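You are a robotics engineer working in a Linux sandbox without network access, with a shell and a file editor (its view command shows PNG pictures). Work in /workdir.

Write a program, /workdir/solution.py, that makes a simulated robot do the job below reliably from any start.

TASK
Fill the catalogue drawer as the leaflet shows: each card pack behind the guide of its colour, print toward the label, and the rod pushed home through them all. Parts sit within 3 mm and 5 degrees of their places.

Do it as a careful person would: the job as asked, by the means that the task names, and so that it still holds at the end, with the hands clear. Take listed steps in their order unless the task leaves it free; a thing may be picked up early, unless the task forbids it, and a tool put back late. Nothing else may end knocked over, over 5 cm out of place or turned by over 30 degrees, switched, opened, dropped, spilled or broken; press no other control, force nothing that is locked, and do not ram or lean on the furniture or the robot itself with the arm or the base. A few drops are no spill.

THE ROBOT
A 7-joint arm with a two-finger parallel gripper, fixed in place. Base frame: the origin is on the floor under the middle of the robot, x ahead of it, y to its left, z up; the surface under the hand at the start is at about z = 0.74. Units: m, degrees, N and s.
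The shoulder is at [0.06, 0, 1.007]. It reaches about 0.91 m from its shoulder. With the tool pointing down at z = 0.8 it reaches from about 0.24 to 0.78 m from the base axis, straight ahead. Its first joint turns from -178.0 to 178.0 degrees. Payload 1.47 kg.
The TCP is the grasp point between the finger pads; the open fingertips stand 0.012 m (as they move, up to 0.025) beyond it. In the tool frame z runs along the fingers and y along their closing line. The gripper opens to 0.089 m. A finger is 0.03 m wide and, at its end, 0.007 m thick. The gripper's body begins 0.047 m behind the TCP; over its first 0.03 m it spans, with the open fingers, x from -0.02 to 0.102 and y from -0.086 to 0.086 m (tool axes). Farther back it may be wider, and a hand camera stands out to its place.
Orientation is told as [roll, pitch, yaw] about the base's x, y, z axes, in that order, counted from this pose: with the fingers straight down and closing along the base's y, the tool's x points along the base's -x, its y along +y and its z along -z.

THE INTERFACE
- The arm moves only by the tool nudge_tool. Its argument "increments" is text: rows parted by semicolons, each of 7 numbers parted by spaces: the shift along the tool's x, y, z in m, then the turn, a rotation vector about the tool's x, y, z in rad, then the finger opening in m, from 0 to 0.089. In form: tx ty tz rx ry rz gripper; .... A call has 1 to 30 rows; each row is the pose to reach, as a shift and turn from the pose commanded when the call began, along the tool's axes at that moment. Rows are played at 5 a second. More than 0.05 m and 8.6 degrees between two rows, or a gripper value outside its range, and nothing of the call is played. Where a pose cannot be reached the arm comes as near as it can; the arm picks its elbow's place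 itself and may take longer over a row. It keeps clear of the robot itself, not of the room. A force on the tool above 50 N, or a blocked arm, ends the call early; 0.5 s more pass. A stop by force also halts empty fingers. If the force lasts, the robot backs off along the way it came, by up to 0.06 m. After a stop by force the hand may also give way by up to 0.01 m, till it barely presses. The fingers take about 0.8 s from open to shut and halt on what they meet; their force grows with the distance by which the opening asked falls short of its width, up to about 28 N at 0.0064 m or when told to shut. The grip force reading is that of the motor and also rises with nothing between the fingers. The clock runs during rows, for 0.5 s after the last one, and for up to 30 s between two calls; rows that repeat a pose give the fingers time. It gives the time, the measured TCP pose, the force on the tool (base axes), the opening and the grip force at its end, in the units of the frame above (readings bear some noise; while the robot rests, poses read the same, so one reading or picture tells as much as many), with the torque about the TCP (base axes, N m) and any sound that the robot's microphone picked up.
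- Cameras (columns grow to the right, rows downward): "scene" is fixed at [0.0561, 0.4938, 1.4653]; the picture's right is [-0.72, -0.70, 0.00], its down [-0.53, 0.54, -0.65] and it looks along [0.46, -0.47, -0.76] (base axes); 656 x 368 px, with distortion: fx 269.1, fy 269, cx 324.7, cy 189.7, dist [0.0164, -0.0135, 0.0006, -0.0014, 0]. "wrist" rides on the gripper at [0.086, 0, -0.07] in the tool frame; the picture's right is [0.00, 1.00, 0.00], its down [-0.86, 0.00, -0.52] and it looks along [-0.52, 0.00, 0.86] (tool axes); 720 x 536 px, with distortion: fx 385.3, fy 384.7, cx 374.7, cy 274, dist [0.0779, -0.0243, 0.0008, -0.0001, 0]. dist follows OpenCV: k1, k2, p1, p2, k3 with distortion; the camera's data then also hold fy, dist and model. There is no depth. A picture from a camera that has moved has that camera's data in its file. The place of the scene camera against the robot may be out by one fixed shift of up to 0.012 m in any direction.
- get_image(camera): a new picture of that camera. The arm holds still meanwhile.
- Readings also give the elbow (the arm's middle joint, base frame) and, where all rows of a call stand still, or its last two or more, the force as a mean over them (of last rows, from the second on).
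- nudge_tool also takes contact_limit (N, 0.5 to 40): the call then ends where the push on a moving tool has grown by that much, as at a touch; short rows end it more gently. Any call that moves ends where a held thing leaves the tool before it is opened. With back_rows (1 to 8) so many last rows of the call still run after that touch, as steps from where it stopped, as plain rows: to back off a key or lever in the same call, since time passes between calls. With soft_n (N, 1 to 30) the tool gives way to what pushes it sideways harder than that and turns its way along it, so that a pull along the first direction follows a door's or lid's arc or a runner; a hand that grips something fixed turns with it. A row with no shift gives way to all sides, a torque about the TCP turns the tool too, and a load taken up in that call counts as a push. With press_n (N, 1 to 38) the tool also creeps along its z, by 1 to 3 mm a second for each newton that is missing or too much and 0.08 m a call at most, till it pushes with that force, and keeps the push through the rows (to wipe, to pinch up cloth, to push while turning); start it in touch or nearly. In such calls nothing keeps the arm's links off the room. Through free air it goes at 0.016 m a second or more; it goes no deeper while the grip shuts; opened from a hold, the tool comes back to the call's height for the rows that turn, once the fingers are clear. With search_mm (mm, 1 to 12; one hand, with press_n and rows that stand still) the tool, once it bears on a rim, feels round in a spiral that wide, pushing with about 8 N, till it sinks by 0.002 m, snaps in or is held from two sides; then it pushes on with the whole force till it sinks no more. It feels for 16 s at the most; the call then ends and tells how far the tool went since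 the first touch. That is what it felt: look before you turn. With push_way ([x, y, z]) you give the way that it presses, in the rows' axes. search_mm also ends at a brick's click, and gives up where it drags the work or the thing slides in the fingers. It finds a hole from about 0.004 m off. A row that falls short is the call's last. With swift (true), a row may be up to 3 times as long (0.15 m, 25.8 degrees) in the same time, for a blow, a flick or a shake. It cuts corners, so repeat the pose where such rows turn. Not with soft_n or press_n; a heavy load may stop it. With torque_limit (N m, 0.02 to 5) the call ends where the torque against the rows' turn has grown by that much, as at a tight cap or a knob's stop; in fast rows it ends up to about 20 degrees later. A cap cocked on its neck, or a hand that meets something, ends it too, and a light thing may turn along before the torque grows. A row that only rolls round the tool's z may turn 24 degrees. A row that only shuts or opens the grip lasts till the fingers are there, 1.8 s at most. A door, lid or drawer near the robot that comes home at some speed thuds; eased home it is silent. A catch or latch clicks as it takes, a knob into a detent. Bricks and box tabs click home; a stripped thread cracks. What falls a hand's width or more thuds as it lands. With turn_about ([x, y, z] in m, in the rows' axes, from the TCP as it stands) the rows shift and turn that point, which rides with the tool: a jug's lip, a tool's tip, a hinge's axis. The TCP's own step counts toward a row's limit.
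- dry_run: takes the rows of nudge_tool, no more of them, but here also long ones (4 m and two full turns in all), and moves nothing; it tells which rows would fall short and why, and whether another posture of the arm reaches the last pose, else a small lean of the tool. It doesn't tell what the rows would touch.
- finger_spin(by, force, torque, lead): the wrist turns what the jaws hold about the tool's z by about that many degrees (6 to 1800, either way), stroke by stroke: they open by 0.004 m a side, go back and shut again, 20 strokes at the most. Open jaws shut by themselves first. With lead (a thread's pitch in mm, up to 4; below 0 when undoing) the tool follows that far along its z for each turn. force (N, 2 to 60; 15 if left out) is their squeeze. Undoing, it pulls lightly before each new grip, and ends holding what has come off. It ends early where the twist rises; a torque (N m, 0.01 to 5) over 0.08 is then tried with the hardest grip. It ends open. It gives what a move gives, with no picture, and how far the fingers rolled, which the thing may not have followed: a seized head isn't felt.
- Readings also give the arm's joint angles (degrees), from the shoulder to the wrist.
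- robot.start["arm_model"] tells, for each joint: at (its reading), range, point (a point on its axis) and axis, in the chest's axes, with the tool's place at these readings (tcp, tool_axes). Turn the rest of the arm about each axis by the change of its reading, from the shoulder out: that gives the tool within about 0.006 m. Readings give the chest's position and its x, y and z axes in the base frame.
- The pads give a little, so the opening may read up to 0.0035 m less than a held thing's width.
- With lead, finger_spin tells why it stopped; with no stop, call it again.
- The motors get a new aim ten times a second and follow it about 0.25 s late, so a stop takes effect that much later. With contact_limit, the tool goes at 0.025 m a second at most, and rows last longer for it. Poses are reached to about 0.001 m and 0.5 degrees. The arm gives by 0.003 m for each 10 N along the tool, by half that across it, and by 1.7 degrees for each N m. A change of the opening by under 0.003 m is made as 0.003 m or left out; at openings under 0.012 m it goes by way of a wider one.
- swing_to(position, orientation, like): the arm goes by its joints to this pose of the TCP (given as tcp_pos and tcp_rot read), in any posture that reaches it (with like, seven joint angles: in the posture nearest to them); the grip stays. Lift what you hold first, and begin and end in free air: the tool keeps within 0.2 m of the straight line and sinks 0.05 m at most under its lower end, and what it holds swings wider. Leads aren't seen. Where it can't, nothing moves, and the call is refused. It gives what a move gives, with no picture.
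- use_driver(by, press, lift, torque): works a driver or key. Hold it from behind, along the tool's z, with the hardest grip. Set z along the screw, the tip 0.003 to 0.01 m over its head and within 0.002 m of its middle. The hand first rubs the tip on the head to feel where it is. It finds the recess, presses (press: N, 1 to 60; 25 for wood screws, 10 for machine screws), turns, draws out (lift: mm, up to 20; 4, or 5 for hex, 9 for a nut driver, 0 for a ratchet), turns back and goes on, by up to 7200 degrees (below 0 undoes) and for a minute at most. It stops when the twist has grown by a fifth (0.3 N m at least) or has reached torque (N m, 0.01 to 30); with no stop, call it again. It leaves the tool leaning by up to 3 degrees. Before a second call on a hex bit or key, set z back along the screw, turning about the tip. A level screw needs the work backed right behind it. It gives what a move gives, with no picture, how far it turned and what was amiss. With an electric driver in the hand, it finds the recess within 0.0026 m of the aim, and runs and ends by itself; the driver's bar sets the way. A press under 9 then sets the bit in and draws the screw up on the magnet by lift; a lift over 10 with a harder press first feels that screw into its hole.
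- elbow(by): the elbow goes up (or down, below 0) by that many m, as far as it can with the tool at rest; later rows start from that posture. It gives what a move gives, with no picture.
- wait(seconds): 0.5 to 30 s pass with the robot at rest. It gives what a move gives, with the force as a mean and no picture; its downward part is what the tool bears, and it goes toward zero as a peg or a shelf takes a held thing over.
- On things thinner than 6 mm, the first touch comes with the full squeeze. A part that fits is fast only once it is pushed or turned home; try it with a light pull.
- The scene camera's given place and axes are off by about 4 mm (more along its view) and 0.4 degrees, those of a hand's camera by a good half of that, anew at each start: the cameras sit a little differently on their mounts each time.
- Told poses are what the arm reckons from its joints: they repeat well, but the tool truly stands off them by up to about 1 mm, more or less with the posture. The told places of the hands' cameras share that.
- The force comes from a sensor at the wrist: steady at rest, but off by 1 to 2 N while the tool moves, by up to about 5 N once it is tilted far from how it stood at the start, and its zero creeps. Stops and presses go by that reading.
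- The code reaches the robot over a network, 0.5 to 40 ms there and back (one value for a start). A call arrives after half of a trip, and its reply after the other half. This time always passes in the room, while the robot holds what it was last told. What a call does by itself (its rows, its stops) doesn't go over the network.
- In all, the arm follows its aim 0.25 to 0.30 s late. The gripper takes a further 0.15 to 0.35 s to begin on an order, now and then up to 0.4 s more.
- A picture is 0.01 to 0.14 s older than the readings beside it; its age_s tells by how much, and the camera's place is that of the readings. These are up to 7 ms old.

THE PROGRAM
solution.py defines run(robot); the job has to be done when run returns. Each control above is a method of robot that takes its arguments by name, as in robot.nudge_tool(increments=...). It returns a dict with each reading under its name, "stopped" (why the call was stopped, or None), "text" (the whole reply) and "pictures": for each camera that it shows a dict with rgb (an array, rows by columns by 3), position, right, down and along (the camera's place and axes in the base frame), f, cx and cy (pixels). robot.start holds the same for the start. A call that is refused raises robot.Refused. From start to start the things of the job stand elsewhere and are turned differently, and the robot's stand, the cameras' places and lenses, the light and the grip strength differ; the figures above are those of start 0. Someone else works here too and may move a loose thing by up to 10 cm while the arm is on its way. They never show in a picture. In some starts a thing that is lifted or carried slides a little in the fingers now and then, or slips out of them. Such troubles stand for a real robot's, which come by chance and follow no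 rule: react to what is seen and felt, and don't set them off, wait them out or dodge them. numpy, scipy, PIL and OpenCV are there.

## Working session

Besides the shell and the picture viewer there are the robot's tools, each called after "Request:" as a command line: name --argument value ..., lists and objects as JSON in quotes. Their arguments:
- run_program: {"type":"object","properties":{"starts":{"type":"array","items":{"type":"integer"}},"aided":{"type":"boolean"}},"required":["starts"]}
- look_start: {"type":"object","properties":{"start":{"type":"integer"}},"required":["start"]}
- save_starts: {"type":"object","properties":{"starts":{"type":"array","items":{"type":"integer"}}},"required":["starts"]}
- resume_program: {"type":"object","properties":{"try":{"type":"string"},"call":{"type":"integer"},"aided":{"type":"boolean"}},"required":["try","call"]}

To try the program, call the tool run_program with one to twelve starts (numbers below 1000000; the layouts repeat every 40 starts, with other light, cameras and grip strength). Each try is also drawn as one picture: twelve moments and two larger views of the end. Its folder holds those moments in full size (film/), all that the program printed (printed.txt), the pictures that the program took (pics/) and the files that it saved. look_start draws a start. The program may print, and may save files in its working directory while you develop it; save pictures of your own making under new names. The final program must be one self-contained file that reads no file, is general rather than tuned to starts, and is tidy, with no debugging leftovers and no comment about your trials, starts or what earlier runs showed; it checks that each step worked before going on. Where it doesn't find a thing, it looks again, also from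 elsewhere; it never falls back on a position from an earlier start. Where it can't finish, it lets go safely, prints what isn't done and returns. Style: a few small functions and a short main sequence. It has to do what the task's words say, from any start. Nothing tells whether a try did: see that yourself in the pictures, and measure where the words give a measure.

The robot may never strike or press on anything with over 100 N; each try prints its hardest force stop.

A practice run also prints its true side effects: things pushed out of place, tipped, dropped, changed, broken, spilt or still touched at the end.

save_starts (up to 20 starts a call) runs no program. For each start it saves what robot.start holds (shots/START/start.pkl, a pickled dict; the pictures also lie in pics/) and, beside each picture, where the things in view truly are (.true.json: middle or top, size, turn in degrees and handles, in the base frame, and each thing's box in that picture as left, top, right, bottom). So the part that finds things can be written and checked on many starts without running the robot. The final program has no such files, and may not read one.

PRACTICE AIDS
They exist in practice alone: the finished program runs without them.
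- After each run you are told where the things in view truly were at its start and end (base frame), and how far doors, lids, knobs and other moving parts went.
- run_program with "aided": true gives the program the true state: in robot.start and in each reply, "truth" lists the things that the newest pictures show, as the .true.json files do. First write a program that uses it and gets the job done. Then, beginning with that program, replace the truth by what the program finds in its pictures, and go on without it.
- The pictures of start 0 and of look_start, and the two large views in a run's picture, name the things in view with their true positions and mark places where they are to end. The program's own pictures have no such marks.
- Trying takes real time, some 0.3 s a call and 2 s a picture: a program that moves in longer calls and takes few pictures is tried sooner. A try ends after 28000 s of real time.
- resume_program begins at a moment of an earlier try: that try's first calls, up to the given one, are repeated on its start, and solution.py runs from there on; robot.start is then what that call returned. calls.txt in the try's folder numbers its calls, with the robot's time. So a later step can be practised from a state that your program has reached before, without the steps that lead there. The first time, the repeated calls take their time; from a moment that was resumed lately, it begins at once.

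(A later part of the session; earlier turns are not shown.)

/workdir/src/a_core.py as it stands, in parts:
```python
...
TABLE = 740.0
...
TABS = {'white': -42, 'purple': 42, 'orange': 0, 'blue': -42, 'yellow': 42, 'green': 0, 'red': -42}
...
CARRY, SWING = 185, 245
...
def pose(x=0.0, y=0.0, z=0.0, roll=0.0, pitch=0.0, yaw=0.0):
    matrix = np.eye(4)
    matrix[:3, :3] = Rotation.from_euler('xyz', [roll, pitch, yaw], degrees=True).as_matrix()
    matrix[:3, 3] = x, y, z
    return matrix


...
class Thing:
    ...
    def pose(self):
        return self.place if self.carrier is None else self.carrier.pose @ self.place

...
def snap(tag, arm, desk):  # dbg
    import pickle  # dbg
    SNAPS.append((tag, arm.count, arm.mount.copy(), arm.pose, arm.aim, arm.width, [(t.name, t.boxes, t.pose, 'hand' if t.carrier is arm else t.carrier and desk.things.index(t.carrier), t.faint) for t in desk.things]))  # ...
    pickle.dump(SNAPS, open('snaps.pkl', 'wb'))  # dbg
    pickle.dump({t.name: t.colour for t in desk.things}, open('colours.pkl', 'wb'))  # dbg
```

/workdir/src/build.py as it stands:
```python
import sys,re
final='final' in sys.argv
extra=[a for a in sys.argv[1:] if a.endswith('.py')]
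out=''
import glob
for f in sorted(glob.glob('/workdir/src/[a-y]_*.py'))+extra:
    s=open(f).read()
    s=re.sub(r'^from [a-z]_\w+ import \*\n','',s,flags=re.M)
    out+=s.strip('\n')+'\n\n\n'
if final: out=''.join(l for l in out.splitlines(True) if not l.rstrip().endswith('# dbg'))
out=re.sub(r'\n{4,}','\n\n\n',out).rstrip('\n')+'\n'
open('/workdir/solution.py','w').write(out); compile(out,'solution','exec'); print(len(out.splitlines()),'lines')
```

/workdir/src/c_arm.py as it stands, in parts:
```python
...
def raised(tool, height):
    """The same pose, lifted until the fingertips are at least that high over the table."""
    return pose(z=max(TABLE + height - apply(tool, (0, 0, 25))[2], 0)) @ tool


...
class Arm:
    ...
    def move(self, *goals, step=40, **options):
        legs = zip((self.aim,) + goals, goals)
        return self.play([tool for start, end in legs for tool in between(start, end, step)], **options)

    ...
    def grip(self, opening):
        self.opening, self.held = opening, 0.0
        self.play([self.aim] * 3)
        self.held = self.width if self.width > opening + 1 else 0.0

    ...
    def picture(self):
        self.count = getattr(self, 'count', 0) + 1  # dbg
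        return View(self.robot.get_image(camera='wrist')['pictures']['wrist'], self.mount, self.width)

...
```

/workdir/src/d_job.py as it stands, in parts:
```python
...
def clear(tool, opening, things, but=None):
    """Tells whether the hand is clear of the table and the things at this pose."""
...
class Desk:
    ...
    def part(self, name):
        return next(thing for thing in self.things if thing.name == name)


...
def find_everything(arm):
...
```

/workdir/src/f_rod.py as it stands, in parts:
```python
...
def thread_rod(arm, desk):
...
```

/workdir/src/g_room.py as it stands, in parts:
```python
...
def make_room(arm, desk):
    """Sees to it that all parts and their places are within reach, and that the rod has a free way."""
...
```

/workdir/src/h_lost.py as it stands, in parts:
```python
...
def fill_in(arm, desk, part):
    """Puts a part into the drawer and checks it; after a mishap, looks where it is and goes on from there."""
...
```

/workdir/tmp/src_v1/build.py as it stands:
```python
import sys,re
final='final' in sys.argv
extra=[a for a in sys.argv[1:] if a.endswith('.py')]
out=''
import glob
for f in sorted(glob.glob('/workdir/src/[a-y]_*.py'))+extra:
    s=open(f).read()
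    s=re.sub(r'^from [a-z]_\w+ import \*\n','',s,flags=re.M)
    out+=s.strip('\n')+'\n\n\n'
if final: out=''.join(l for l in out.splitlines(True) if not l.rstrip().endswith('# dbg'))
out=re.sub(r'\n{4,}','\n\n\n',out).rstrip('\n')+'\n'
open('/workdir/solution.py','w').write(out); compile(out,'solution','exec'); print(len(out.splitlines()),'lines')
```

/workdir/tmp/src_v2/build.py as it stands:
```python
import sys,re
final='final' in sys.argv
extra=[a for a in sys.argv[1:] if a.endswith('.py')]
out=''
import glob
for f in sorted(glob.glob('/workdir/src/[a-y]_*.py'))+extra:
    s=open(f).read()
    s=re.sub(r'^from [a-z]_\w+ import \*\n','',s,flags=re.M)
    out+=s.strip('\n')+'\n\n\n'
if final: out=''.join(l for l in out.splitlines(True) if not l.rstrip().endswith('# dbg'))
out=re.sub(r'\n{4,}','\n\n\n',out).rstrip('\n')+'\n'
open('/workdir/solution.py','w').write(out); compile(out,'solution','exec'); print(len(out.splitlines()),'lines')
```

```bash
cd /workdir/src && cat > m_main.py <<'E'
from h_lost import *


# ---------------------------------------------------------------- the job

def let_go(arm):
    """Lowers what the fingers hold until it bears on something, and lifts the hand clear."""
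    with contextlib.suppress(Dropped):
        if arm.held:
            arm.move(pose(z=TABLE + 20 - arm.aim[2, 3]) @ arm.aim, step=5, contact_limit=3)
            arm.grip(min(arm.held + 12, 89))
    arm.move(raised(arm.aim, SWING), step=15)


def run(robot):
    arm = Arm(robot)
    to_do = ['follower', *(f'{colour} {kind}' for colour in TABS for kind in ('guide', 'pack')), 'rod']
    try:
        desk = find_everything(arm)
        snap('survey', arm, desk)  # dbg
        make_room(arm, desk)
        while len(to_do) > 1:
            fill_in(arm, desk, desk.part(to_do[0]))
            del to_do[0]
        thread_rod(arm, desk)
        print('The drawer is filled and the rod is home.')
    except (Failed, robot.Refused) as failure:
        print(f'Stopped, as {failure}. Not in place:', ', '.join(to_do))
        snap('failed', arm, desk)  # dbg
        arm.picture(); robot.get_image(camera='scene')  # dbg
    let_go(arm)
E
python build.py; cat ../tmp/sum.sh; cat ../tmp/placed.py
```

```text
1391 lines
#!/bin/bash
# short summary of the logs of a batch
for d in /workdir/runs/$1_start*; do echo "== ${d##*start}: $(tail -n 1 $d/printed.txt | cut -c1-80)"; grep -h "CAUGHT\|DROPPED\|PRESSED\|AGAIN\|^drag\|rod in\|pushed\|None\|LOCATED\|REGRASP\|FORCED\|SET DOWN\|NUDGE" $d/log.txt | cut -c1-${2:-110} | head -${3:-14}; done
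import sys,re,glob,numpy as np
R=[]
for d in [d for b in sys.argv[1:] for d in glob.glob(f'/workdir/runs/{b}_*')]:
    for l in open(d+'/log.txt'):
        if ' grip ' in l: name=l.split(' grip')[0]; lift=int(l.split('lift')[1].split()[0])
        if 'placed' in l:
            v=[float(x) for x in re.findall(r'-?\d+\.?\d*',l)]; R.append((name,lift,*v))
for kind,lo,hi in (('pack',0,20),('pack',20,30),('pack',30,40),('guide',0,20),('guide',20,40),('follower',0,40)):
    A=np.array([r[2:] for r in R if kind in r[0] and lo<=r[1]<hi and r[2]>0.5])
    if len(A): print(kind,lo,hi,len(A),'mean',A.mean(0).round(1),'sd',A.std(0).round(1),'max',np.abs(A).max(0), np.sort(A[:,1])[[0,1,2,-3,-2,-1]] if len(A)>3 else '')
```

Request:
run_program --starts '[69,126,122,158,118,86]'

```text
start 69: the program ran to its end; ended at 941 s after 547 calls; force stops 0; side effects: none; picture: runs/027_start69/film.png
truly, at the start (base frame, m): catalogue drawer middle [0.478, 0.0, 0.787], turned 91.0 degrees; guide card middle [0.464, -0.34, 0.793], turned -92.0 degrees; card pack middle [0.565, 0.335, 0.783], turned -101.0 degrees; guide card middle [0.461, -0.448, 0.793], turned -92.0 degrees; card pack middle [0.346, 0.42, 0.783], turned -89.0 degrees; guide card middle [0.467, -0.232, 0.793], turned -92.0 degrees; card pack middle [0.348, 0.252, 0.783], turned -89.0 degrees; guide card middle [0.463, -0.376, 0.793], turned -92.0 degrees; card pack middle [0.554, 0.28, 0.783], turned -101.0 degrees; guide card middle [0.466, -0.268, 0.793], turned -92.0 degrees; card pack middle [0.347, 0.308, 0.783], turned -89.0 degrees; guide card middle [0.462, -0.412, 0.793], turned -92.0 degrees; card pack middle [0.576, 0.39, 0.783], turned -101.0 degrees; guide card middle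 [0.465, -0.304, 0.793], turned -92.0 degrees; card pack middle [0.346, 0.364, 0.783], turned -89.0 degrees; follower block middle [0.543, 0.225, 0.785], turned -101.0 degrees
truly, at the end (base frame, m): catalogue drawer middle [0.478, 0.0, 0.787], turned 91.0 degrees; guide card middle [0.476, 0.101, 0.801], turned 91.0 degrees; card pack middle [0.475, 0.085, 0.791], turned 91.0 degrees; guide card middle [0.476, 0.069, 0.801], turned 91.0 degrees; card pack middle [0.478, 0.053, 0.791], turned 91.0 degrees; guide card middle [0.477, 0.037, 0.801], turned 91.0 degrees; card pack middle [0.478, 0.021, 0.791], turned 92.0 degrees; guide card middle [0.478, 0.005, 0.801], turned 91.0 degrees; card pack middle [0.478, -0.012, 0.791], turned 91.0 degrees; guide card middle [0.478, -0.027, 0.801], turned 91.0 degrees; card pack middle [0.48, -0.043, 0.791], turned 92.0 degrees; guide card middle [0.479, -0.059, 0.801], turned 91.0 degrees; card pack middle [0.48, -0.076, 0.791], turned 91.0 degrees; guide card middle [0.48, -0.091, 0.801], turned 91.0 degrees; card pack middle [0.48, -0.106, 0.791], turned 90.0 degrees; follower block middle [0.481, -0.127, 0.793], turned 91.0 degrees
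The drawer is filled and the rod is home.

start 126: the program ran to its end; ended at 775 s after 467 calls; force stops 0; side effects: none; picture: runs/027_start126/film.png
truly, at the start (base frame, m): catalogue drawer middle [0.45, 0.027, 0.787], turned -95.0 degrees; guide card middle [0.424, -0.317, 0.793], turned -72.0 degrees; card pack middle [0.577, 0.379, 0.783], turned -112.0 degrees; guide card middle [0.457, -0.42, 0.793], turned -72.0 degrees; card pack middle [0.282, 0.448, 0.783], turned -85.0 degrees; guide card middle [0.391, -0.214, 0.793], turned -72.0 degrees; card pack middle [0.297, 0.28, 0.783], turned -85.0 degrees; guide card middle [0.435, -0.352, 0.793], turned -72.0 degrees; card pack middle [0.555, 0.327, 0.783], turned -112.0 degrees; guide card middle [0.402, -0.249, 0.793], turned -72.0 degrees; card pack middle [0.292, 0.336, 0.783], turned -85.0 degrees; guide card middle [0.446, -0.386, 0.793], turned -72.0 degrees; card pack middle [0.598, 0.43, 0.783], turned -112.0 degrees; guide card middle [0.413, -0.283, 0.793], turned -72.0 degrees; card pack middle [0.287, 0.392, 0.783], turned -85.0 degrees; follower block middle [0.534, 0.275, 0.785], turned -112.0 degrees
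truly, at the end (base frame, m): catalogue drawer middle [0.451, 0.028, 0.787], turned -75.0 degrees; guide card middle [0.478, -0.071, 0.801], turned -75.0 degrees; card pack middle [0.473, -0.053, 0.791], turned -75.0 degrees; guide card middle [0.47, -0.04, 0.801], turned -75.0 degrees; card pack middle [0.464, -0.024, 0.791], turned -75.0 degrees; guide card middle [0.461, -0.009, 0.801], turned -75.0 degrees; card pack middle [0.457, 0.008, 0.791], turned -75.0 degrees; guide card middle [0.453, 0.023, 0.801], turned -75.0 degrees; card pack middle [0.448, 0.038, 0.791], turned -75.0 degrees; guide card middle [0.444, 0.054, 0.801], turned -75.0 degrees; card pack middle [0.439, 0.069, 0.791], turned -75.0 degrees; guide card middle [0.436, 0.084, 0.801], turned -75.0 degrees; card pack middle [0.431, 0.1, 0.791], turned -75.0 degrees; guide card middle [0.427, 0.115, 0.801], turned -75.0 degrees; card pack middle [0.424, 0.13, 0.791], turned -74.0 degrees; follower block middle [0.419, 0.15, 0.793], turned -75.0 degrees
The drawer is filled and the rod is home.

start 122: the program ran to its end; ended at 290 s after 171 calls; force stops 0; side effects: none; picture: runs/027_start122/film.png
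truly, at the start (base frame, m): catalogue drawer middle [0.605, 0.014, 0.787], turned -105.0 degrees; guide card middle [0.553, -0.376, 0.793], turned -67.0 degrees; card pack middle [0.671, 0.374, 0.783], turned -105.0 degrees; guide card middle [0.595, -0.476, 0.793], turned -67.0 degrees; card pack middle [0.43, 0.447, 0.783], turned -83.0 degrees; guide card middle [0.511, -0.277, 0.793], turned -67.0 degrees; card pack middle [0.449, 0.28, 0.783], turned -83.0 degrees; guide card middle [0.567, -0.41, 0.793], turned -67.0 degrees; card pack middle [0.656, 0.32, 0.783], turned -105.0 degrees; guide card middle [0.525, -0.31, 0.793], turned -67.0 degrees; card pack middle [0.443, 0.335, 0.783], turned -83.0 degrees; guide card middle [0.581, -0.443, 0.793], turned -67.0 degrees; card pack middle [0.686, 0.428, 0.783], turned -105.0 degrees; guide card middle [0.539, -0.343, 0.793], turned -67.0 degrees; card pack middle [0.437, 0.391, 0.783], turned -83.0 degrees; follower block middle [0.642, 0.266, 0.785], turned -105.0 degrees
truly, at the end (base frame, m): catalogue drawer middle [0.605, 0.016, 0.787], turned -123.0 degrees; guide card middle [0.553, -0.376, 0.793], turned -67.0 degrees; card pack middle [0.668, 0.363, 0.785], turned -105.0 degrees; guide card middle [0.595, -0.475, 0.793], turned -67.0 degrees; card pack middle [0.43, 0.447, 0.783], turned -83.0 degrees; guide card middle [0.51, -0.276, 0.793], turned -67.0 degrees; card pack middle [0.449, 0.28, 0.783], turned -83.0 degrees; guide card middle [0.567, -0.409, 0.793], turned -67.0 degrees; card pack middle [0.656, 0.32, 0.783], turned -105.0 degrees; guide card middle [0.524, -0.309, 0.793], turned -67.0 degrees; card pack middle [0.443, 0.335, 0.783], turned -83.0 degrees; guide card middle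 [0.638, 0.064, 0.801], turned -123.0 degrees; card pack middle [0.683, 0.41, 0.777], turned -105.0 degrees; guide card middle [0.655, 0.091, 0.801], turned -123.0 degrees; card pack middle [0.663, 0.104, 0.791], turned -124.0 degrees; follower block middle [0.674, 0.121, 0.793], turned -123.0 degrees
Stopped, as the purple pack cannot be taken as it lies. Not in place: purple pack, orange guide, orange pack, blue guide, blue pack, yellow guide, yellow pack, green guide, green pack, red guide, red pack, rod

start 158: the program ran to its end; ended at 798 s after 489 calls; force stops 0; side effects: none; picture: runs/027_start158/film.png
truly, at the start (base frame, m): catalogue drawer middle [0.68, 0.012, 0.787], turned -83.0 degrees; guide card middle [0.529, -0.379, 0.793], turned -88.0 degrees; card pack middle [0.73, 0.349, 0.783], turned -89.0 degrees; guide card middle [0.533, -0.487, 0.793], turned -88.0 degrees; card pack middle [0.496, 0.351, 0.783], turned -93.0 degrees; guide card middle [0.524, -0.271, 0.793], turned -88.0 degrees; card pack middle [0.487, 0.183, 0.783], turned -93.0 degrees; guide card middle [0.53, -0.415, 0.793], turned -88.0 degrees; card pack middle [0.731, 0.293, 0.783], turned -89.0 degrees; guide card middle [0.526, -0.307, 0.793], turned -88.0 degrees; card pack middle [0.49, 0.239, 0.783], turned -93.0 degrees; guide card middle [0.531, -0.451, 0.793], turned -88.0 degrees; card pack middle [0.729, 0.405, 0.783], turned -89.0 degrees; guide card middle [0.527, -0.343, 0.793], turned -88.0 degrees; card pack middle [0.493, 0.295, 0.783], turned -93.0 degrees; follower block middle [0.732, 0.237, 0.785], turned -89.0 degrees
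truly, at the end (base frame, m): catalogue drawer middle [0.681, 0.012, 0.787], turned -83.0 degrees; guide card middle [0.528, -0.38, 0.793], turned -88.0 degrees; card pack middle [0.73, 0.349, 0.783], turned -89.0 degrees; guide card middle [0.69, -0.104, 0.881], turned -82.0 degrees; card pack middle [0.496, 0.351, 0.783], turned -93.0 degrees; guide card middle [0.686, -0.025, 0.801], turned -83.0 degrees; card pack middle [0.684, -0.011, 0.791], turned -83.0 degrees; guide card middle [0.682, 0.007, 0.801], turned -83.0 degrees; card pack middle [0.68, 0.022, 0.791], turned -82.0 degrees; guide card middle [0.677, 0.039, 0.801], turned -83.0 degrees; card pack middle [0.675, 0.053, 0.791], turned -83.0 degrees; guide card middle [0.674, 0.07, 0.801], turned -83.0 degrees; card pack middle [0.67, 0.088, 0.791], turned -82.0 degrees; guide card middle [0.669, 0.101, 0.801], turned -83.0 degrees; card pack middle [0.667, 0.117, 0.791], turned -83.0 degrees; follower block middle [0.665, 0.137, 0.793], turned -83.0 degrees
Stopped, as the green guide does not go in. Not in place: green guide, green pack, red guide, red pack, rod

start 118: the program ran to its end; ended at 1037 s after 612 calls; force stops 0; side effects: none; picture: runs/027_start118/film.png
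truly, at the start (base frame, m): catalogue drawer middle [0.68, 0.012, 0.787], turned -83.0 degrees; guide card middle [0.529, -0.379, 0.793], turned -88.0 degrees; card pack middle [0.73, 0.349, 0.783], turned -89.0 degrees; guide card middle [0.533, -0.487, 0.793], turned -88.0 degrees; card pack middle [0.496, 0.351, 0.783], turned -93.0 degrees; guide card middle [0.524, -0.271, 0.793], turned -88.0 degrees; card pack middle [0.487, 0.183, 0.783], turned -93.0 degrees; guide card middle [0.53, -0.415, 0.793], turned -88.0 degrees; card pack middle [0.731, 0.293, 0.783], turned -89.0 degrees; guide card middle [0.526, -0.307, 0.793], turned -88.0 degrees; card pack middle [0.49, 0.239, 0.783], turned -93.0 degrees; guide card middle [0.531, -0.451, 0.793], turned -88.0 degrees; card pack middle [0.729, 0.405, 0.783], turned -89.0 degrees; guide card middle [0.527, -0.343, 0.793], turned -88.0 degrees; card pack middle [0.493, 0.295, 0.783], turned -93.0 degrees; follower block middle [0.732, 0.237, 0.785], turned -89.0 degrees
truly, at the end (base frame, m): catalogue drawer middle [0.681, 0.012, 0.787], turned -83.0 degrees; guide card middle [0.694, -0.089, 0.801], turned -83.0 degrees; card pack middle [0.692, -0.071, 0.791], turned -83.0 degrees; guide card middle [0.69, -0.057, 0.801], turned -83.0 degrees; card pack middle [0.686, -0.041, 0.791], turned -83.0 degrees; guide card middle [0.686, -0.025, 0.801], turned -83.0 degrees; card pack middle [0.684, -0.009, 0.791], turned -83.0 degrees; guide card middle [0.682, 0.007, 0.801], turned -83.0 degrees; card pack middle [0.68, 0.024, 0.791], turned -83.0 degrees; guide card middle [0.678, 0.039, 0.801], turned -83.0 degrees; card pack middle [0.674, 0.054, 0.791], turned -83.0 degrees; guide card middle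 [0.674, 0.071, 0.801], turned -83.0 degrees; card pack middle [0.671, 0.087, 0.791], turned -82.0 degrees; guide card middle [0.669, 0.102, 0.801], turned -83.0 degrees; card pack middle [0.667, 0.117, 0.791], turned -83.0 degrees; follower block middle [0.664, 0.137, 0.793], turned -82.0 degrees
The drawer is filled and the rod is home.

start 86: the program ran to its end; ended at 705 s after 437 calls; force stops 1, the hardest at 79 N; side effects: none; picture: runs/027_start86/film.png
truly, at the start (base frame, m): catalogue drawer middle [0.45, 0.027, 0.787], turned -95.0 degrees; guide card middle [0.424, -0.317, 0.793], turned -72.0 degrees; card pack middle [0.577, 0.379, 0.783], turned -112.0 degrees; guide card middle [0.457, -0.42, 0.793], turned -72.0 degrees; card pack middle [0.282, 0.448, 0.783], turned -85.0 degrees; guide card middle [0.391, -0.214, 0.793], turned -72.0 degrees; card pack middle [0.297, 0.28, 0.783], turned -85.0 degrees; guide card middle [0.435, -0.352, 0.793], turned -72.0 degrees; card pack middle [0.555, 0.327, 0.783], turned -112.0 degrees; guide card middle [0.402, -0.249, 0.793], turned -72.0 degrees; card pack middle [0.292, 0.336, 0.783], turned -85.0 degrees; guide card middle [0.446, -0.386, 0.793], turned -72.0 degrees; card pack middle [0.598, 0.43, 0.783], turned -112.0 degrees; guide card middle [0.413, -0.283, 0.793], turned -72.0 degrees; card pack middle [0.287, 0.392, 0.783], turned -85.0 degrees; follower block middle [0.534, 0.275, 0.785], turned -112.0 degrees
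truly, at the end (base frame, m): catalogue drawer middle [0.452, 0.026, 0.787], turned -76.0 degrees; guide card middle [0.476, -0.072, 0.801], turned -76.0 degrees; card pack middle [0.473, -0.054, 0.791], turned -76.0 degrees; guide card middle [0.469, -0.041, 0.801], turned -76.0 degrees; card pack middle [0.464, -0.025, 0.791], turned -76.0 degrees; guide card middle [0.462, -0.01, 0.801], turned -76.0 degrees; card pack middle [0.457, 0.005, 0.791], turned -75.0 degrees; guide card middle [0.453, 0.021, 0.801], turned -76.0 degrees; card pack middle [0.449, 0.037, 0.791], turned -75.0 degrees; guide card middle [0.446, 0.053, 0.801], turned -76.0 degrees; card pack middle [0.441, 0.067, 0.791], turned -76.0 degrees; guide card middle [0.438, 0.083, 0.801], turned -76.0 degrees; card pack middle [0.434, 0.099, 0.791], turned -77.0 degrees; guide card middle [0.43, 0.114, 0.801], turned -76.0 degrees; card pack middle [0.427, 0.128, 0.791], turned -75.0 degrees; follower block middle [0.421, 0.15, 0.793], turned -76.0 degrees
The drawer is filled and the rod is home.
```

```bash
cd /workdir && tmp/sum.sh 027 130 30; grep -n "stop " runs/027_start86/log.txt | awk '{print}' | sort -t'[' -k3 | tail -3; grep -n -B6 -A6 "above 50\|force on" runs/027_start86/log.txt | head -60
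```

```text
== 118: The drawer is filled and the rod is home.
CAUGHT white pack True
SET DOWN white pack [-1.  -0.2 23.1] [-0.4, 0.2, -1.0]
LOCATED white pack 0.82 0.78 [ 704.1 -103.8  834.4] [ -0.1  -0.1 -83.3]
CAUGHT white pack False
SET DOWN white pack [ 0.2 -0.   0.5] [-0.5, 0.2, 1.1]
LOCATED white pack 0.85 0.8 [ 693.7 -105.5  834.6] [ -0.1  -0.1 -83.1]
CAUGHT white pack True
SET DOWN white pack [ 1.1 -0.2  0.3] [0.3, -0.2, -0.1]
LOCATED white pack 0.85 34.85 [ 694.9 -105.2  834.5] [ -0.   -0.1 -82.5]
CAUGHT white pack True
SET DOWN white pack [ 0.7 -0.3  5.5] [0.4, -0.1, 0.1]
LOCATED white pack 0.92 909534334.68 [ 694.5 -106.2  834.4] [ -0.   -0.3 -82.9]
CAUGHT white pack True
SET DOWN white pack [ 0.  -0.   0.6] [1.0, 0.0, -0.3]
LOCATED white pack 0.82 1.09 [ 693.9 -106.   834.6] [ -0.1  -0.2 -82.3]
CAUGHT white pack True
SET DOWN white pack [0.5 0.4 3.1] [1.0, -0.6, -0.9]
LOCATED white pack 0.8 0.79 [ 694.8 -105.4  834.5] [ -0.   -0.2 -82.5]
CAUGHT purple pack True
SET DOWN purple pack [-0.5  0.5  3.6] [-0.6, -0.6, 0.2]
LOCATED purple pack 0.74 0.71 [ 695.2 -104.8  834.4] [ -0.1  -0.  -82.9]
   rod in [-24.6   0.2  23.7] [0.3, -0.8, 0.5] [0.07, -0.01, -0.01]
   pushed 273.4 [-0.1, -3.6, 1.2]
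== 122: Stopped, as the purple pack cannot be taken as it lies. Not in place: purple pac
drag drawer drawer [ 0.1 -0.1] -18 [180.   0. 180.]
AGAIN drawer 0.78 [-1.1 -0.6] 0.2
DROPPED stopped in row 5:  [669.1 367.7 946. ] 264.3 chest axes: [[
LOCATED purple pack 0.98 0.59 [690.4 440.2 755.7] [  -0.6   54.9 -105.9]
== 126: The drawer is filled and the rod is home.
drag drawer drawer [-0.1 -0.1] 20 [180.   0. 180.]
AGAIN drawer 0.74 [-0.2  0.5] 0.1
CAUGHT red guide True
CAUGHT red guide True
   rod in [-24.   -1.   24.2] [0.5, 0.7, -1.3] [-0.1, 0.06, 0.02]
   pushed 272.9 [1.9, -2.4, 0.1]
== 158: Stopped, as the green guide does not go in. Not in place: green guide, green pac
DROPPED stopped in row 4:  [718.1 389.5 947.5] 236.8 chest axes: [[
LOCATED purple pack 0.8 0.26 [740.8 407.1 752.6] [  9.1   2.6 -88.9]
CAUGHT purple pack True
SET DOWN purple pack [-0.7  0.6  4.3] [0.5, 0.3, 0.6]
LOCATED purple pack 0.99 0.73 [ 696.5 -102.4  834.5] [  0.   -0.1 -83. ]
CAUGHT yellow pack True
SET DOWN yellow pack [0.5 0.1 0.4] [-0.4, -0.4, -1.6]
LOCATED yellow pack 0.93 0.73 [ 695.9 -103.9  834.2] [  0.    0.  -82.7]
CAUGHT green guide True
CAUGHT green guide True
CAUGHT green guide True
CAUGHT green guide True
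CAUGHT green guide True
CAUGHT green guide True
CAUGHT green guide True
== 69: The drawer is filled and the rod is home.
drag pack stand follower [ 10.  -29.9] 0 [-180.    0.  -90.]
AGAIN pack stand 0.85 [0.2 5.9] 2.1
CAUGHT white pack False
SET DOWN white pack [ 0.2 -0.  15.7] [-0.1, 0.0, -1.4]
LOCATED white pack 0.65 0.78 [479.1 116.5 833.4] [-0.2 -0.2 91.1]
CAUGHT blue guide True
CAUGHT yellow guide True
CAUGHT yellow pack False
SET DOWN yellow pack [-0.1 -0.4  1.4] [-0.1, -0.3, -1.3]
LOCATED yellow pack 0.78 0.7 [477.2 114.9 833.6] [-0.1 -0.  90.8]
CAUGHT red guide True
CAUGHT red guide True
   rod in [-23.7  -0.   24. ] [0.0, 0.9, 1.0] [0.06, 0.04, -0.05]
   pushed 272.7 [-0.4, 3.2, 0.5]
== 86: The drawer is filled and the rod is home.
drag drawer drawer [ 0.2 -0.1] 20 [180.   0. 180.]
AGAIN drawer 0.78 [1.4 1.5] -0.9
   rod in [-24.2   0.8  23.5] [-0.1, -0.4, -0.5] [0.08, 0.02, 0.0]
   pushed 272.0 [0.2, -1.5, 0.4]
18:  stop row 3: the force on the [ 1.1 -0.6  1.6] [-1.0, 1.6, 0.2]
108:  stop row 6: the force on the [3.9 0.7 0.3] [-1.1, -0.3, 0.2]
195:  stop row 10: the force on th [-0.4  3.  -0.6] [0.2, -1.5, 0.4]
12-print 0.013 0.081
13-print 0.017 0.087
14-leaflet [592. -64.] -90.00000000000001
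15-   drawer 0.83 [-0.2  0.1] 0.0
16-drag drawer drawer [ 0.2 -0.1] 20 [180.   0. 180.]
17-  swing True [52.2, -40.6, -43.3, 145.4, -28.7, 69.0, -57.4] [  2.1 -27.    0.  145.5  -0.   61.5 -83. ]
18:  stop row 3: the force on the [ 1.1 -0.6  1.6] [-1.0, 1.6, 0.2]
19-   dragged [0.0, -0.2, -6.8] [-0.18, 0.42, 0.0]
20-AGAIN drawer 0.78 [1.4 1.5] -0.9
21-  swing True [-17.1, 25.6, 56.1, 98.6, -22.7, 67.9, 68.2] [30.1 17.2  0.  97.9 -0.  64.9 52.6]
22-   pack stand 0.73 [ 0.3 -0. ] 0.0
23-   part 1.0
24-follower grip [ 0.  0. 51.] [180.   0.  90.] t 119.9
--
32-   guide stand 0.71 [-0.4 -0.1] 0.1
33-   part 0.93
34-white guide grip [ 0.  0. 48.] [180.   0.  90.] t 152.6
35-   gripped 2.1 23.1 [-0.9, 1.3, 0.4]
36-   drawer 0.76 [ 0.1 -0.6] -0.0
37-   hand 0.95 [-0.6  0.   0. ] [-0.   0.   0.1]
38:  stop row 6: the force on the [3.1 0.8 0.2] [-0.4, -0.3, -0.2]
39-   corner True [ 0.1  0.8 49.6] [-5.2 -0.1 -0.1] [-0.4, -0.3, -0.2]
40-   down [0.1 1.2 0.4] [ 0.2 -0.1  0. ] [-0.1, -0.1, 0.1]
41-   drawer 0.67 [-0.2  0.5] -0.1
42-   placed 0.93 [0.4 0.  0.4] [ 0.1 -0.2  0.2]
43-  swing True [17.2, -2.8, 42.3, 122.2, 2.1, 59.9, 53.2] [ 59.8  -0.6   0.  120.6  -0.   60.   54.7]
44-   pack stand 0.79 [-0. -0.] 0.0
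--
56-   part 0.96
57-purple guide grip [ 0.  0. 48.] [180.   0.  90.] t 224.4
58-   gripped 2.1 23.5 [-0.1, 0.0, 0.4]
59-  swing True [-18.1, -16.6, 28.4, 134.8, 8.9, 60.3, -9.4] [ 12.4 -13.2   0.  133.8  -0.   59.4  -1.8]
60-   drawer 0.73 [-0.1  0.1] 0.0
61-   hand 0.94 [-0.5 -0.   0. ] [0.  0.  0.1]
62:  stop row 4: the force on the [ 4.7  1.1 -0.1] [-0.8, -0.3, 0.2]
63-   corner True [-0.1 -0.4 50. ] [-4.9  0.   0.1] [-0.8, -0.3, 0.2]
64-   down [ 0.4 -0.2  0.3] [-0.  -0.1  0.1] [-0.3, -0.2, 0.3]
65-   drawer 0.78 [-0.2 -0.1] 0.0
66-   placed 0.82 [0.4 0.3 0.4] [-0.2 -0.2 -0. ]
67-   pack stand 0.75 [-0.2 -0.5] 0.1
68-   part 0.95
--
78-   part 0.97
79-orange guide grip [ 0.  0. 48.] [180.   0.  90.] t 295.5
80-   gripped 2.1 22.9 [-0.1, -0.3, 0.1]
81-  swing True [-17.1, -15.4, 23.3, 134.4, 7.0, 60.2, -12.5] [  7.7 -12.7   0.  133.3  -0.   59.5  -6.5]
82-   drawer 0.78 [-0.1 -0.2] 0.0
83-   hand 0.99 [-0.7 -0.   0. ] [0. 0. 0.]
84:  stop row 6: the force on the [ 3.6  0.4 -0. ] [-0.9, -0.2, 0.2]
85-   corner True [-0.6  0.5 49.9] [-5.1  0.1  0. ] [-0.9, -0.2, 0.2]
86-   down [0.2 1.  0.3] [-0.  -0.1 -0.1] [-0.2, -0.2, 0.1]
87-   drawer 0.79 [0.  0.1] -0.0
88-   placed 0.86 [0.1 0.1 0.3] [ 0.1 -0.1 -0.1]
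89-  swing True [23.0, -19.3, 34.6, 136.1, 12.4, 60.5, 44.7] [ 60.3 -14.3   0.  134.8   0.   59.4  55.1]
90-   pack stand 0.99 [ 0.1 -0.2] -0.0
--
102-   part 1.0
103-blue guide grip [ 0.  0. 48.] [180.   0.  90.] t 367.5
104-   gripped 2.1 23.9 [0.2, -0.3, 0.2]
105-  swing True [-21.5, -14.1, 23.0, 133.3, 6.6, 60.1, -16.5] [  3.1 -11.7   0.  132.3  -0.   59.4 -11. ]
```

```bash
cd /workdir && ls runs/027_start86; grep -n "" runs/027_start86/calls.txt | sed -n 68,92p | cut -c1-220; cat runs/027_start86/printed.txt
```

```text
calls.txt
colours.pkl
film
film.png
log.txt
pics
printed.txt
snaps.pkl
solution.py
68:68 119.9 s nudge_tool
69:69 119.9 s get_image
70:70 122.0 s nudge_tool
71:71 123.0 s nudge_tool
72:72 126.2 s nudge_tool
73:73 127.9 s nudge_tool
74:74 129.3 s nudge_tool
75:75 131.6 s nudge_tool
76:76 132.3 s nudge_tool
77:77 133.3 s nudge_tool
78:78 134.0 s nudge_tool
79:79 134.0 s get_image
80:80 136.3 s nudge_tool
81:81 139.9 s nudge_tool
82:82 141.4 s nudge_tool
83:83 142.8 s nudge_tool
84:84 144.7 s nudge_tool
85:85 145.4 s nudge_tool
86:86 145.5 s get_image
87:87 149.5 s nudge_tool
88:88 151.9 s swing_to
89:89 152.6 s nudge_tool
90:90 152.6 s get_image
91:91 155.2 s nudge_tool
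92:92 156.1 s nudge_tool
The drawer is filled and the rod is home.
```

```bash
cd /workdir && sed -n 14,125p runs/027_start118/log.txt | cut -c1-150
```

```text
print 0.022 0.105
print 0.014 0.104
leaflet [848. -80.] -90.00000000000001
   pack stand 0.89 [ 0.3 -0.3] -0.1
   part 0.95
follower grip [ 0.  0. 51.] [180. -10.  90.] t 99.7
   gripped 14.1 28.3 [-0.2, 0.2, 0.5]
   drawer 0.8 [0.2 0.5] -0.0
   hand 0.46 [ 0.1  0.  -0. ] [ 0.  0. -0.]
   down [0.1 0.  6.4] [0.  0.3 0.1] [0.3, -0.1, -0.6]
   drawer 0.79 [ 0.1 -0.2] 0.0
   placed 0.75 [ 1.6 -0.1 -0.4] [-0.   0.   0.7]
   guide stand 0.67 [-0.6 -0.4] -0.1
   part 0.82
white guide grip [ 0.  0. 48.] [180.   0.  90.] t 129.9
   gripped 1.9 24.5 [0.5, 1.1, 0.1]
   drawer 0.78 [-0.1  0. ] 0.0
   hand 0.77 [-0.2  0.  -0. ] [-0.  0. -0.]
  stop row 5: the force on the [4.  0.3 0.1] [0.2, 0.3, -0.7]
   corner True [-0.1  0.2 49.7] [-5.1 -0.1  0. ] [0.2, 0.3, -0.7]
   down [-0.3  0.1  0.4] [-0.  0.  0.] [-0.3, 1.3, 0.2]
   drawer 0.79 [-0.2  0.5] -0.1
   placed 0.95 [ 0.1 -0.2  0.4] [ 0.2 -0.2  0. ]
  swing True [10.8, 11.9, 25.3, 106.4, -5.8, 62.9, 41.3] [ 34.1  12.4   0.  104.4   0.   63.2  37. ]
   pack stand 0.78 [-0.5 -0.6] 0.0
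   part 1.0
white pack grip [ 0.  0. 48.] [180.   0.  90.] t 167.4
   gripped 24.1 28.0 [0.0, -0.4, 0.5]
   drawer 0.84 [ 0.4 -0.2] -0.0
   hand 0.74 [  0.5 -16.4  -1.5] [-14.5   0.    0.2]
  stop row 3: the force on the [ -0.9   0.1 -69.6] [0.1, -0.3, -1.0]
   down [ -0.    1.4 102.1] [0.3 0.2 0.1] [0.1, -0.3, -1.0]
CAUGHT white pack True
  stop row 7: the force on the [  1.    0.2 -27.1] [-0.4, 0.2, -1.0]
SET DOWN white pack [-1.  -0.2 23.1] [-0.4, 0.2, -1.0]
  swing True [-4.1, 40.9, -25.1, 54.4, 16.0, 87.3, 74.5] [-17.4  42.7   0.   48.3   0.   88.9  81.3]
LOCATED white pack 0.82 0.78 [ 704.1 -103.8  834.4] [ -0.1  -0.1 -83.3]
white pack grip [ 0.  0. 48.] [180.   0.  90.] t 212.6
   gripped 24.1 27.8 [-0.4, 0.3, 1.4]
   drawer 0.82 [-0.2 -0.3] 0.0
   hand 0.68 [0.4 0.1 0. ] [ 0.2  0.  -0.2]
CAUGHT white pack False
  stop row 14: the force on th [-0.2  0.  -4.5] [-0.5, 0.2, 1.1]
SET DOWN white pack [ 0.2 -0.   0.5] [-0.5, 0.2, 1.1]
LOCATED white pack 0.85 0.8 [ 693.7 -105.5  834.6] [ -0.1  -0.1 -83.1]
white pack grip [ 0.  0. 48.] [180.   0.  90.] t 261.7
   gripped 24.1 28.1 [0.2, 0.1, 0.4]
   drawer 0.83 [0.1 0.2] 0.0
   hand 0.82 [ 0.3  0.5 -0.2] [ 0.3  0.  -0.3]
  stop row 7: the force on the [  0.5   0.2 -45.7] [0.6, 0.1, -2.0]
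   down [ 0.2 -0.4 78.2] [ 0.1 -0.1 -0.2] [0.6, 0.1, -2.0]
CAUGHT white pack True
  stop row 14: the force on th [-1.1  0.2 -4.3] [0.3, -0.2, -0.1]
SET DOWN white pack [ 1.1 -0.2  0.3] [0.3, -0.2, -0.1]
  swing True [-3.9, 43.3, -27.6, 50.7, 18.6, 89.7, 74.0] [-17.3  43.7   0.   46.7   0.   89.6  81.3]
LOCATED white pack 0.85 34.85 [ 694.9 -105.2  834.5] [ -0.   -0.1 -82.5]
white pack grip [ 0.  0. 48.] [180.   0.  90.] t 315.1
   gripped 24.1 27.8 [-0.2, 0.3, 0.7]
   drawer 0.81 [0.2 0.1] -0.0
   hand 1.0 [ 0.6  0.1 -4.1] [ 0.1  0.  -0.2]
  stop row 7: the force on the [  0.1  -0.3 -46. ] [0.3, -0.4, -1.5]
   down [-0.3 -0.  78.5] [ 0.  -0.  -0.1] [0.3, -0.4, -1.5]
CAUGHT white pack True
  stop row 13: the force on th [-0.7  0.3 -9.5] [0.4, -0.1, 0.1]
SET DOWN white pack [ 0.7 -0.3  5.5] [0.4, -0.1, 0.1]
LOCATED white pack 0.92 909534334.68 [ 694.5 -106.2  834.4] [ -0.   -0.3 -82.9]
white pack grip [ 0.  0. 48.] [180.   0.  90.] t 367.4
   gripped 24.1 28.0 [-0.1, -0.1, 0.0]
   drawer 0.81 [-0.2 -0. ] 0.0
   hand 0.96 [ 0.2  0.3 -0.2] [ 0.3  0.  -0.3]
  stop row 8: the force on the [  0.4  -0.1 -45.5] [0.9, -0.6, -2.1]
   down [-0.2 -0.3 78. ] [ 0.   0.1 -0. ] [0.9, -0.6, -2.1]
CAUGHT white pack True
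  stop row 14: the force on th [-0.   0.  -4.6] [1.0, 0.0, -0.3]
SET DOWN white pack [ 0.  -0.   0.6] [1.0, 0.0, -0.3]
  swing True [-4.2, 43.2, -27.2, 50.8, 18.3, 89.6, 73.9] [-17.4  43.2   0.   47.5   0.   89.3  81.3]
LOCATED white pack 0.82 1.09 [ 693.9 -106.   834.6] [ -0.1  -0.2 -82.3]
white pack grip [ 0.  0. 48.] [180.   0.  90.] t 419.3
   gripped 24.1 27.7 [0.5, -0.3, -0.1]
   drawer 0.81 [-0.3 -0.2] 0.0
   hand 0.91 [ 0.2 -0.1 -0.6] [ 0.2  0.  -0.3]
  stop row 8: the force on the [ -0.1   0.3 -44.6] [0.9, -0.5, -1.5]
   down [ 0.3 -0.1 77.1] [-0.1 -0.  -0.3] [0.9, -0.5, -1.5]
CAUGHT white pack True
  stop row 14: the force on th [-0.5 -0.4 -7.1] [1.0, -0.6, -0.9]
SET DOWN white pack [0.5 0.4 3.1] [1.0, -0.6, -0.9]
LOCATED white pack 0.8 0.79 [ 694.8 -105.4  834.5] [ -0.   -0.2 -82.5]
white pack grip [ 0.  0. 48.] [180.   0.  90.] t 472.0
   gripped 24.1 27.9 [-0.2, -0.6, 0.5]
   drawer 0.82 [0.3 0.2] -0.0
   hand 0.97 [ 0.2  0.1 -5.6] [-0.1  0.  -0.2]
   down [-0.8 -0.8 32.7] [-0.   0.1  0.3] [1.4, -0.2, -1.6]
   drawer 0.8 [-0.4 -0.2] 0.0
   placed 0.97 [ 0.3 -0.9 -0. ] [-0.1 -0.1  0.2]
  swing True [-30.7, 41.4, -22.4, 63.0, 14.7, 78.5, -53.0] [-43.9  41.3   0.   60.8   0.   77.9 -45.9]
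   guide stand 0.57 [ 0.6 -0.2] 0.2
   part 1.0
purple guide grip [ 0.  0. 48.] [180.   0.  90.] t 511.4
   gripped 1.9 24.2 [1.1, 0.1, 0.3]
   drawer 0.8 [0.1 0.3] 0.1
   hand 0.88 [-0.  0.  0.] [-0.  0. -0.]
  stop row 5: the force on the [3.9 0.5 0.1] [0.7, 0.0, -0.6]
   corner True [ 0.1  0.3 49.8] [-5.  -0.1 -0.2] [0.7, 0.0, -0.6]
   down [-0.4  0.8  0.6] [0.2 0.2 0. ] [0.8, -0.1, 0.2]
   drawer 0.79 [-0.3 -0.1] -0.1
   placed 0.79 [0.2 0.  0.3] [ 0.  -0.2 -0.1]
   pack stand 0.97 [-0.2  0.2] 0.0
   part 1.0
purple pack grip [ 0.  3. 56.] [180. -30.  90.] t 550.8
   gripped 24.1 28.1 [-0.5, -0.3, 1.4]
   drawer 0.82 [-0.2 -0.3] -0.0
   hand 1.0 [ 0.4 -2.3 -3.9] [-1.2  0.  -0.1]
```

```bash
cd /workdir && sed -n 40,68p runs/027_start86/calls.txt | tr '\n' ';'; echo; grep -n "green guide grip" -A75 runs/027_start158/log.txt | cut -c1-130; grep -h "force stop" -r runs/*/printed.txt | head
```

```text
40 60.2 s nudge_tool;41 60.2 s get_image;42 66.4 s nudge_tool;43 67.7 s swing_to;44 68.4 s nudge_tool;45 68.4 s get_image;46 70.4 s nudge_tool;47 71.2 s nudge_tool;48 71.2 s get_image;49 80.5 s nudge_tool;50 81.3 s nudge_tool;51 81.3 s get_image;52 87.3 s nudge_tool;53 88.0 s nudge_tool;54 88.1 s get_image;55 92.9 s nudge_tool;56 94.6 s swing_to;57 95.5 s nudge_tool;58 99.7 s nudge_tool;59 101.4 s nudge_tool;60 105.1 s nudge_tool;61 106.7 s nudge_tool;62 108.4 s nudge_tool;63 113.2 s nudge_tool;64 114.0 s nudge_tool;65 114.0 s get_image;66 117.3 s nudge_tool;67 119.1 s swing_to;68 119.9 s nudge_tool;
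154:green guide grip [ 0.  0. 48.] [180.   0.  90.] t 580.6
155-   gripped 2.0 24.2 [-0.5, -0.6, 0.0]
156-   drawer 0.85 [-0.1  0.2] -0.0
157-   hand 0.99 [-0.2 -0.   0. ] [ 0.   0.  -0.1]
158-  stop row 3: the force on the [ 5.4  0.8 -1. ] [-0.3, -0.5, -0.3]
159-   corner True [-0.  -1.3 50.8] [-5.1  0.1  0. ] [-0.3, -0.5, -0.3]
160-  stop row 7: the force on the [ -7.1  -0.7 -12.3] [-0.1, -0.5, -0.4]
161-   down [ 0.3  3.6 47.4] [-2.  -0.1 -0.1] [-0.1, -0.5, -0.4]
162-CAUGHT green guide True
163-  stop row 14: the force on th [  0.4  -0.2 -24.7] [-0.9, -0.2, 0.4]
164-   squared [-0.5  0.5 10.7] [-0.9, -0.2, 0.4]
165-   drawer 0.82 [ 0.2 -0. ] 0.0
166-   hand 0.73 [ 0.3  0.  -0. ] [ 0.   0.  -0.1]
167-  stop row 26: the force on th [5.  0.6 0.7] [-1.0, -0.5, -0.3]
168-   felt -3.5 [-1.0, -0.5, -0.3]
169-  stop row 3: the force on the [ 6.1  0.8 -0.9] [-0.8, -0.6, -0.1]
170-   corner True [-0.2 -2.2 50.7] [-5.2  0.2  0.1] [-0.8, -0.6, -0.1]
171-  stop row 5: the force on the [ -5.   -0.9 -26.1] [-0.4, -0.6, -0.5]
172-   down [ 0.   3.9 26.6] [ 0.7 -0.2  0.1] [-0.4, -0.6, -0.5]
173-CAUGHT green guide True
174-  stop row 14: the force on th [  0.2   0.3 -25.1] [-1.0, -0.1, 0.2]
175-   squared [ 0.6  0.1 11.1] [-1.0, -0.1, 0.2]
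176-   drawer 0.81 [-0. -0.] 0.0
177-   hand 0.71 [-0.1  0.  -0. ] [ 0.  0. -0.]
178-  stop row 6: the force on the [ 2.4 -0.   0.2] [-0.9, -0.5, -0.5]
179-   felt -12.2 [-0.9, -0.5, -0.5]
180-  stop row 4: the force on the [ 3.9  0.2 -0.5] [-0.9, -0.7, -0.5]
181-   corner True [-0.2  0.8 50.2] [-4.7 -0.   0.1] [-0.9, -0.7, -0.5]
182-  stop row 6: the force on the [-4.4 -0.2 -8.9] [-3.8, -1.0, 1.2]
183-   down [ 0.3 -0.6 45.2] [-3.8  0.1  0.2] [-3.8, -1.0, 1.2]
184-CAUGHT green guide True
185-  stop row 21: the force on th [ -0.7  -0.5 -13.2] [-1.0, -0.1, 0.2]
186-   squared [-0.5  2.9 -1.1] [-1.0, -0.1, 0.2]
187-   drawer 0.82 [-0.2 -0. ] 0.0
188-   hand 0.81 [-0.3  0.  -0. ] [-0.  0. -0.]
189-  stop row 20: the force on th [ 9.9  1.3 -0.3] [-1.1, -0.2, -0.2]
190-   felt 1.0 [-1.1, -0.2, -0.2]
191-  stop row 3: the force on the [ 5.4  0.5 -0.1] [-1.5, -0.6, -0.3]
192-   corner True [-0.4 -1.6 50. ] [-5.3  0.2 -0. ] [-1.5, -0.6, -0.3]
193-  stop row 5: the force on the [-6.1 -1.4 -9. ] [-0.9, -0.3, -0.7]
194-   down [-0.4 -0.7 45.1] [-3.5 -0.1  0.1] [-0.9, -0.3, -0.7]
195-CAUGHT green guide True
196-  stop row 21: the force on th [ -0.5   0.5 -15.1] [-1.1, -0.2, 1.3]
197-   squared [0.3 1.2 0.9] [-1.1, -0.2, 1.3]
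198-   drawer 0.81 [ 0.2 -0.1] -0.0
199-   hand 0.78 [0.5 0.  0. ] [-0.   0.  -0.1]
200-  stop row 21: the force on th [9.  1.  0.9] [-0.8, -0.4, -0.3]
201-   felt -0.1 [-0.8, -0.4, -0.3]
202-  stop row 3: the force on the [5.4 0.8 0. ] [-1.1, -0.5, 0.1]
203-   corner True [-0.2 -1.5 49.9] [-5.2  0.3  0.3] [-1.1, -0.5, 0.1]
204-  stop row 3: the force on the [  0.5   0.8 -31.8] [-3.1, -0.3, 1.0]
205-   down [ 1.1 -2.3 32.4] [-0.1 -0.2  0. ] [-3.1, -0.3, 1.0]
206-CAUGHT green guide True
207-  stop row 20: the force on th [ -0.8  -0.5 -14.7] [-1.9, -0.7, 1.0]
208-   squared [-0.4  0.9  0.7] [-1.9, -0.7, 1.0]
209-   drawer 0.81 [0.  0.1] -0.0
210-   hand 0.8 [-0. -0. -0.] [-0.  0. -0.]
211-  stop row 20: the force on th [9.1 1.  0.3] [-0.8, -0.6, -0.2]
212-   felt -0.6 [-0.8, -0.6, -0.2]
213-  stop row 3: the force on the [ 5.7  0.5 -0.1] [-0.7, -0.4, -0.3]
214-   corner True [-0.4 -2.  50.1] [-5.3  0.1 -0.1] [-0.7, -0.4, -0.3]
215-  stop row 3: the force on the [  0.9   0.9 -29.2] [-3.8, -0.7, 1.2]
216-   down [ 0.4 -3.7 29.8] [-0.4  0.3  0.3] [-3.8, -0.7, 1.2]
217-CAUGHT green guide True
218-  stop row 22: the force on th [  0.1  -0.2 -13.5] [-1.0, -0.2, 0.2]
219-   squared [ 0.3  1.5 -0.8] [-1.0, -0.2, 0.2]
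220-   drawer 0.81 [0.  0.2] 0.0
221-   hand 0.8 [-0. -0.  0.] [-0.  0.  0.]
222-  stop row 20: the force on th [9.7 1.2 0.9] [-0.8, -0.5, -0.1]
223-   felt 1.2 [-0.8, -0.5, -0.1]
224-  stop row 3: the force on the [ 4.5  0.6 -1.1] [-1.2, -0.3, -0.3]
225-   corner True [ 0.2 -0.3 50.9] [-5.  -0.2 -0.5] [-1.2, -0.3, -0.3]
226-  stop row 3: the force on the [  1.8   0.4 -29.2] [-3.7, -0.7, 0.1]
227-   down [ 0.1 -2.9 29.8] [-0.5  0.1  0.1] [-3.7, -0.7, 0.1]
228-CAUGHT green guide True
229-  stop row 21: the force on th [ -1.   -0.1 -14.7] [-1.1, 0.1, 0.8]
```

```bash
cd /workdir && ls runs/027_start158/pics | tail -14 | tr '\n' ' '; python - <<'E'
import cv2,glob,numpy as np
f=sorted(glob.glob('/workdir/runs/027_start158/pics/*wrist.png'))
ims=[cv2.imread(x) for x in (f[-8],f[-7],f[-5],f[-2])]
cv2.imwrite('/workdir/tmp/v.png',np.vstack([np.hstack(ims[:2]),np.hstack(ims[2:])]))
E
```

```text
448_wrist.json 448_wrist.png 466_wrist.json 466_wrist.png 483_wrist.json 483_wrist.png 501_wrist.json 501_wrist.png 519_wrist.json 519_wrist.png 534_wrist.json 534_wrist.png 535_scene.json 535_scene.png 
```

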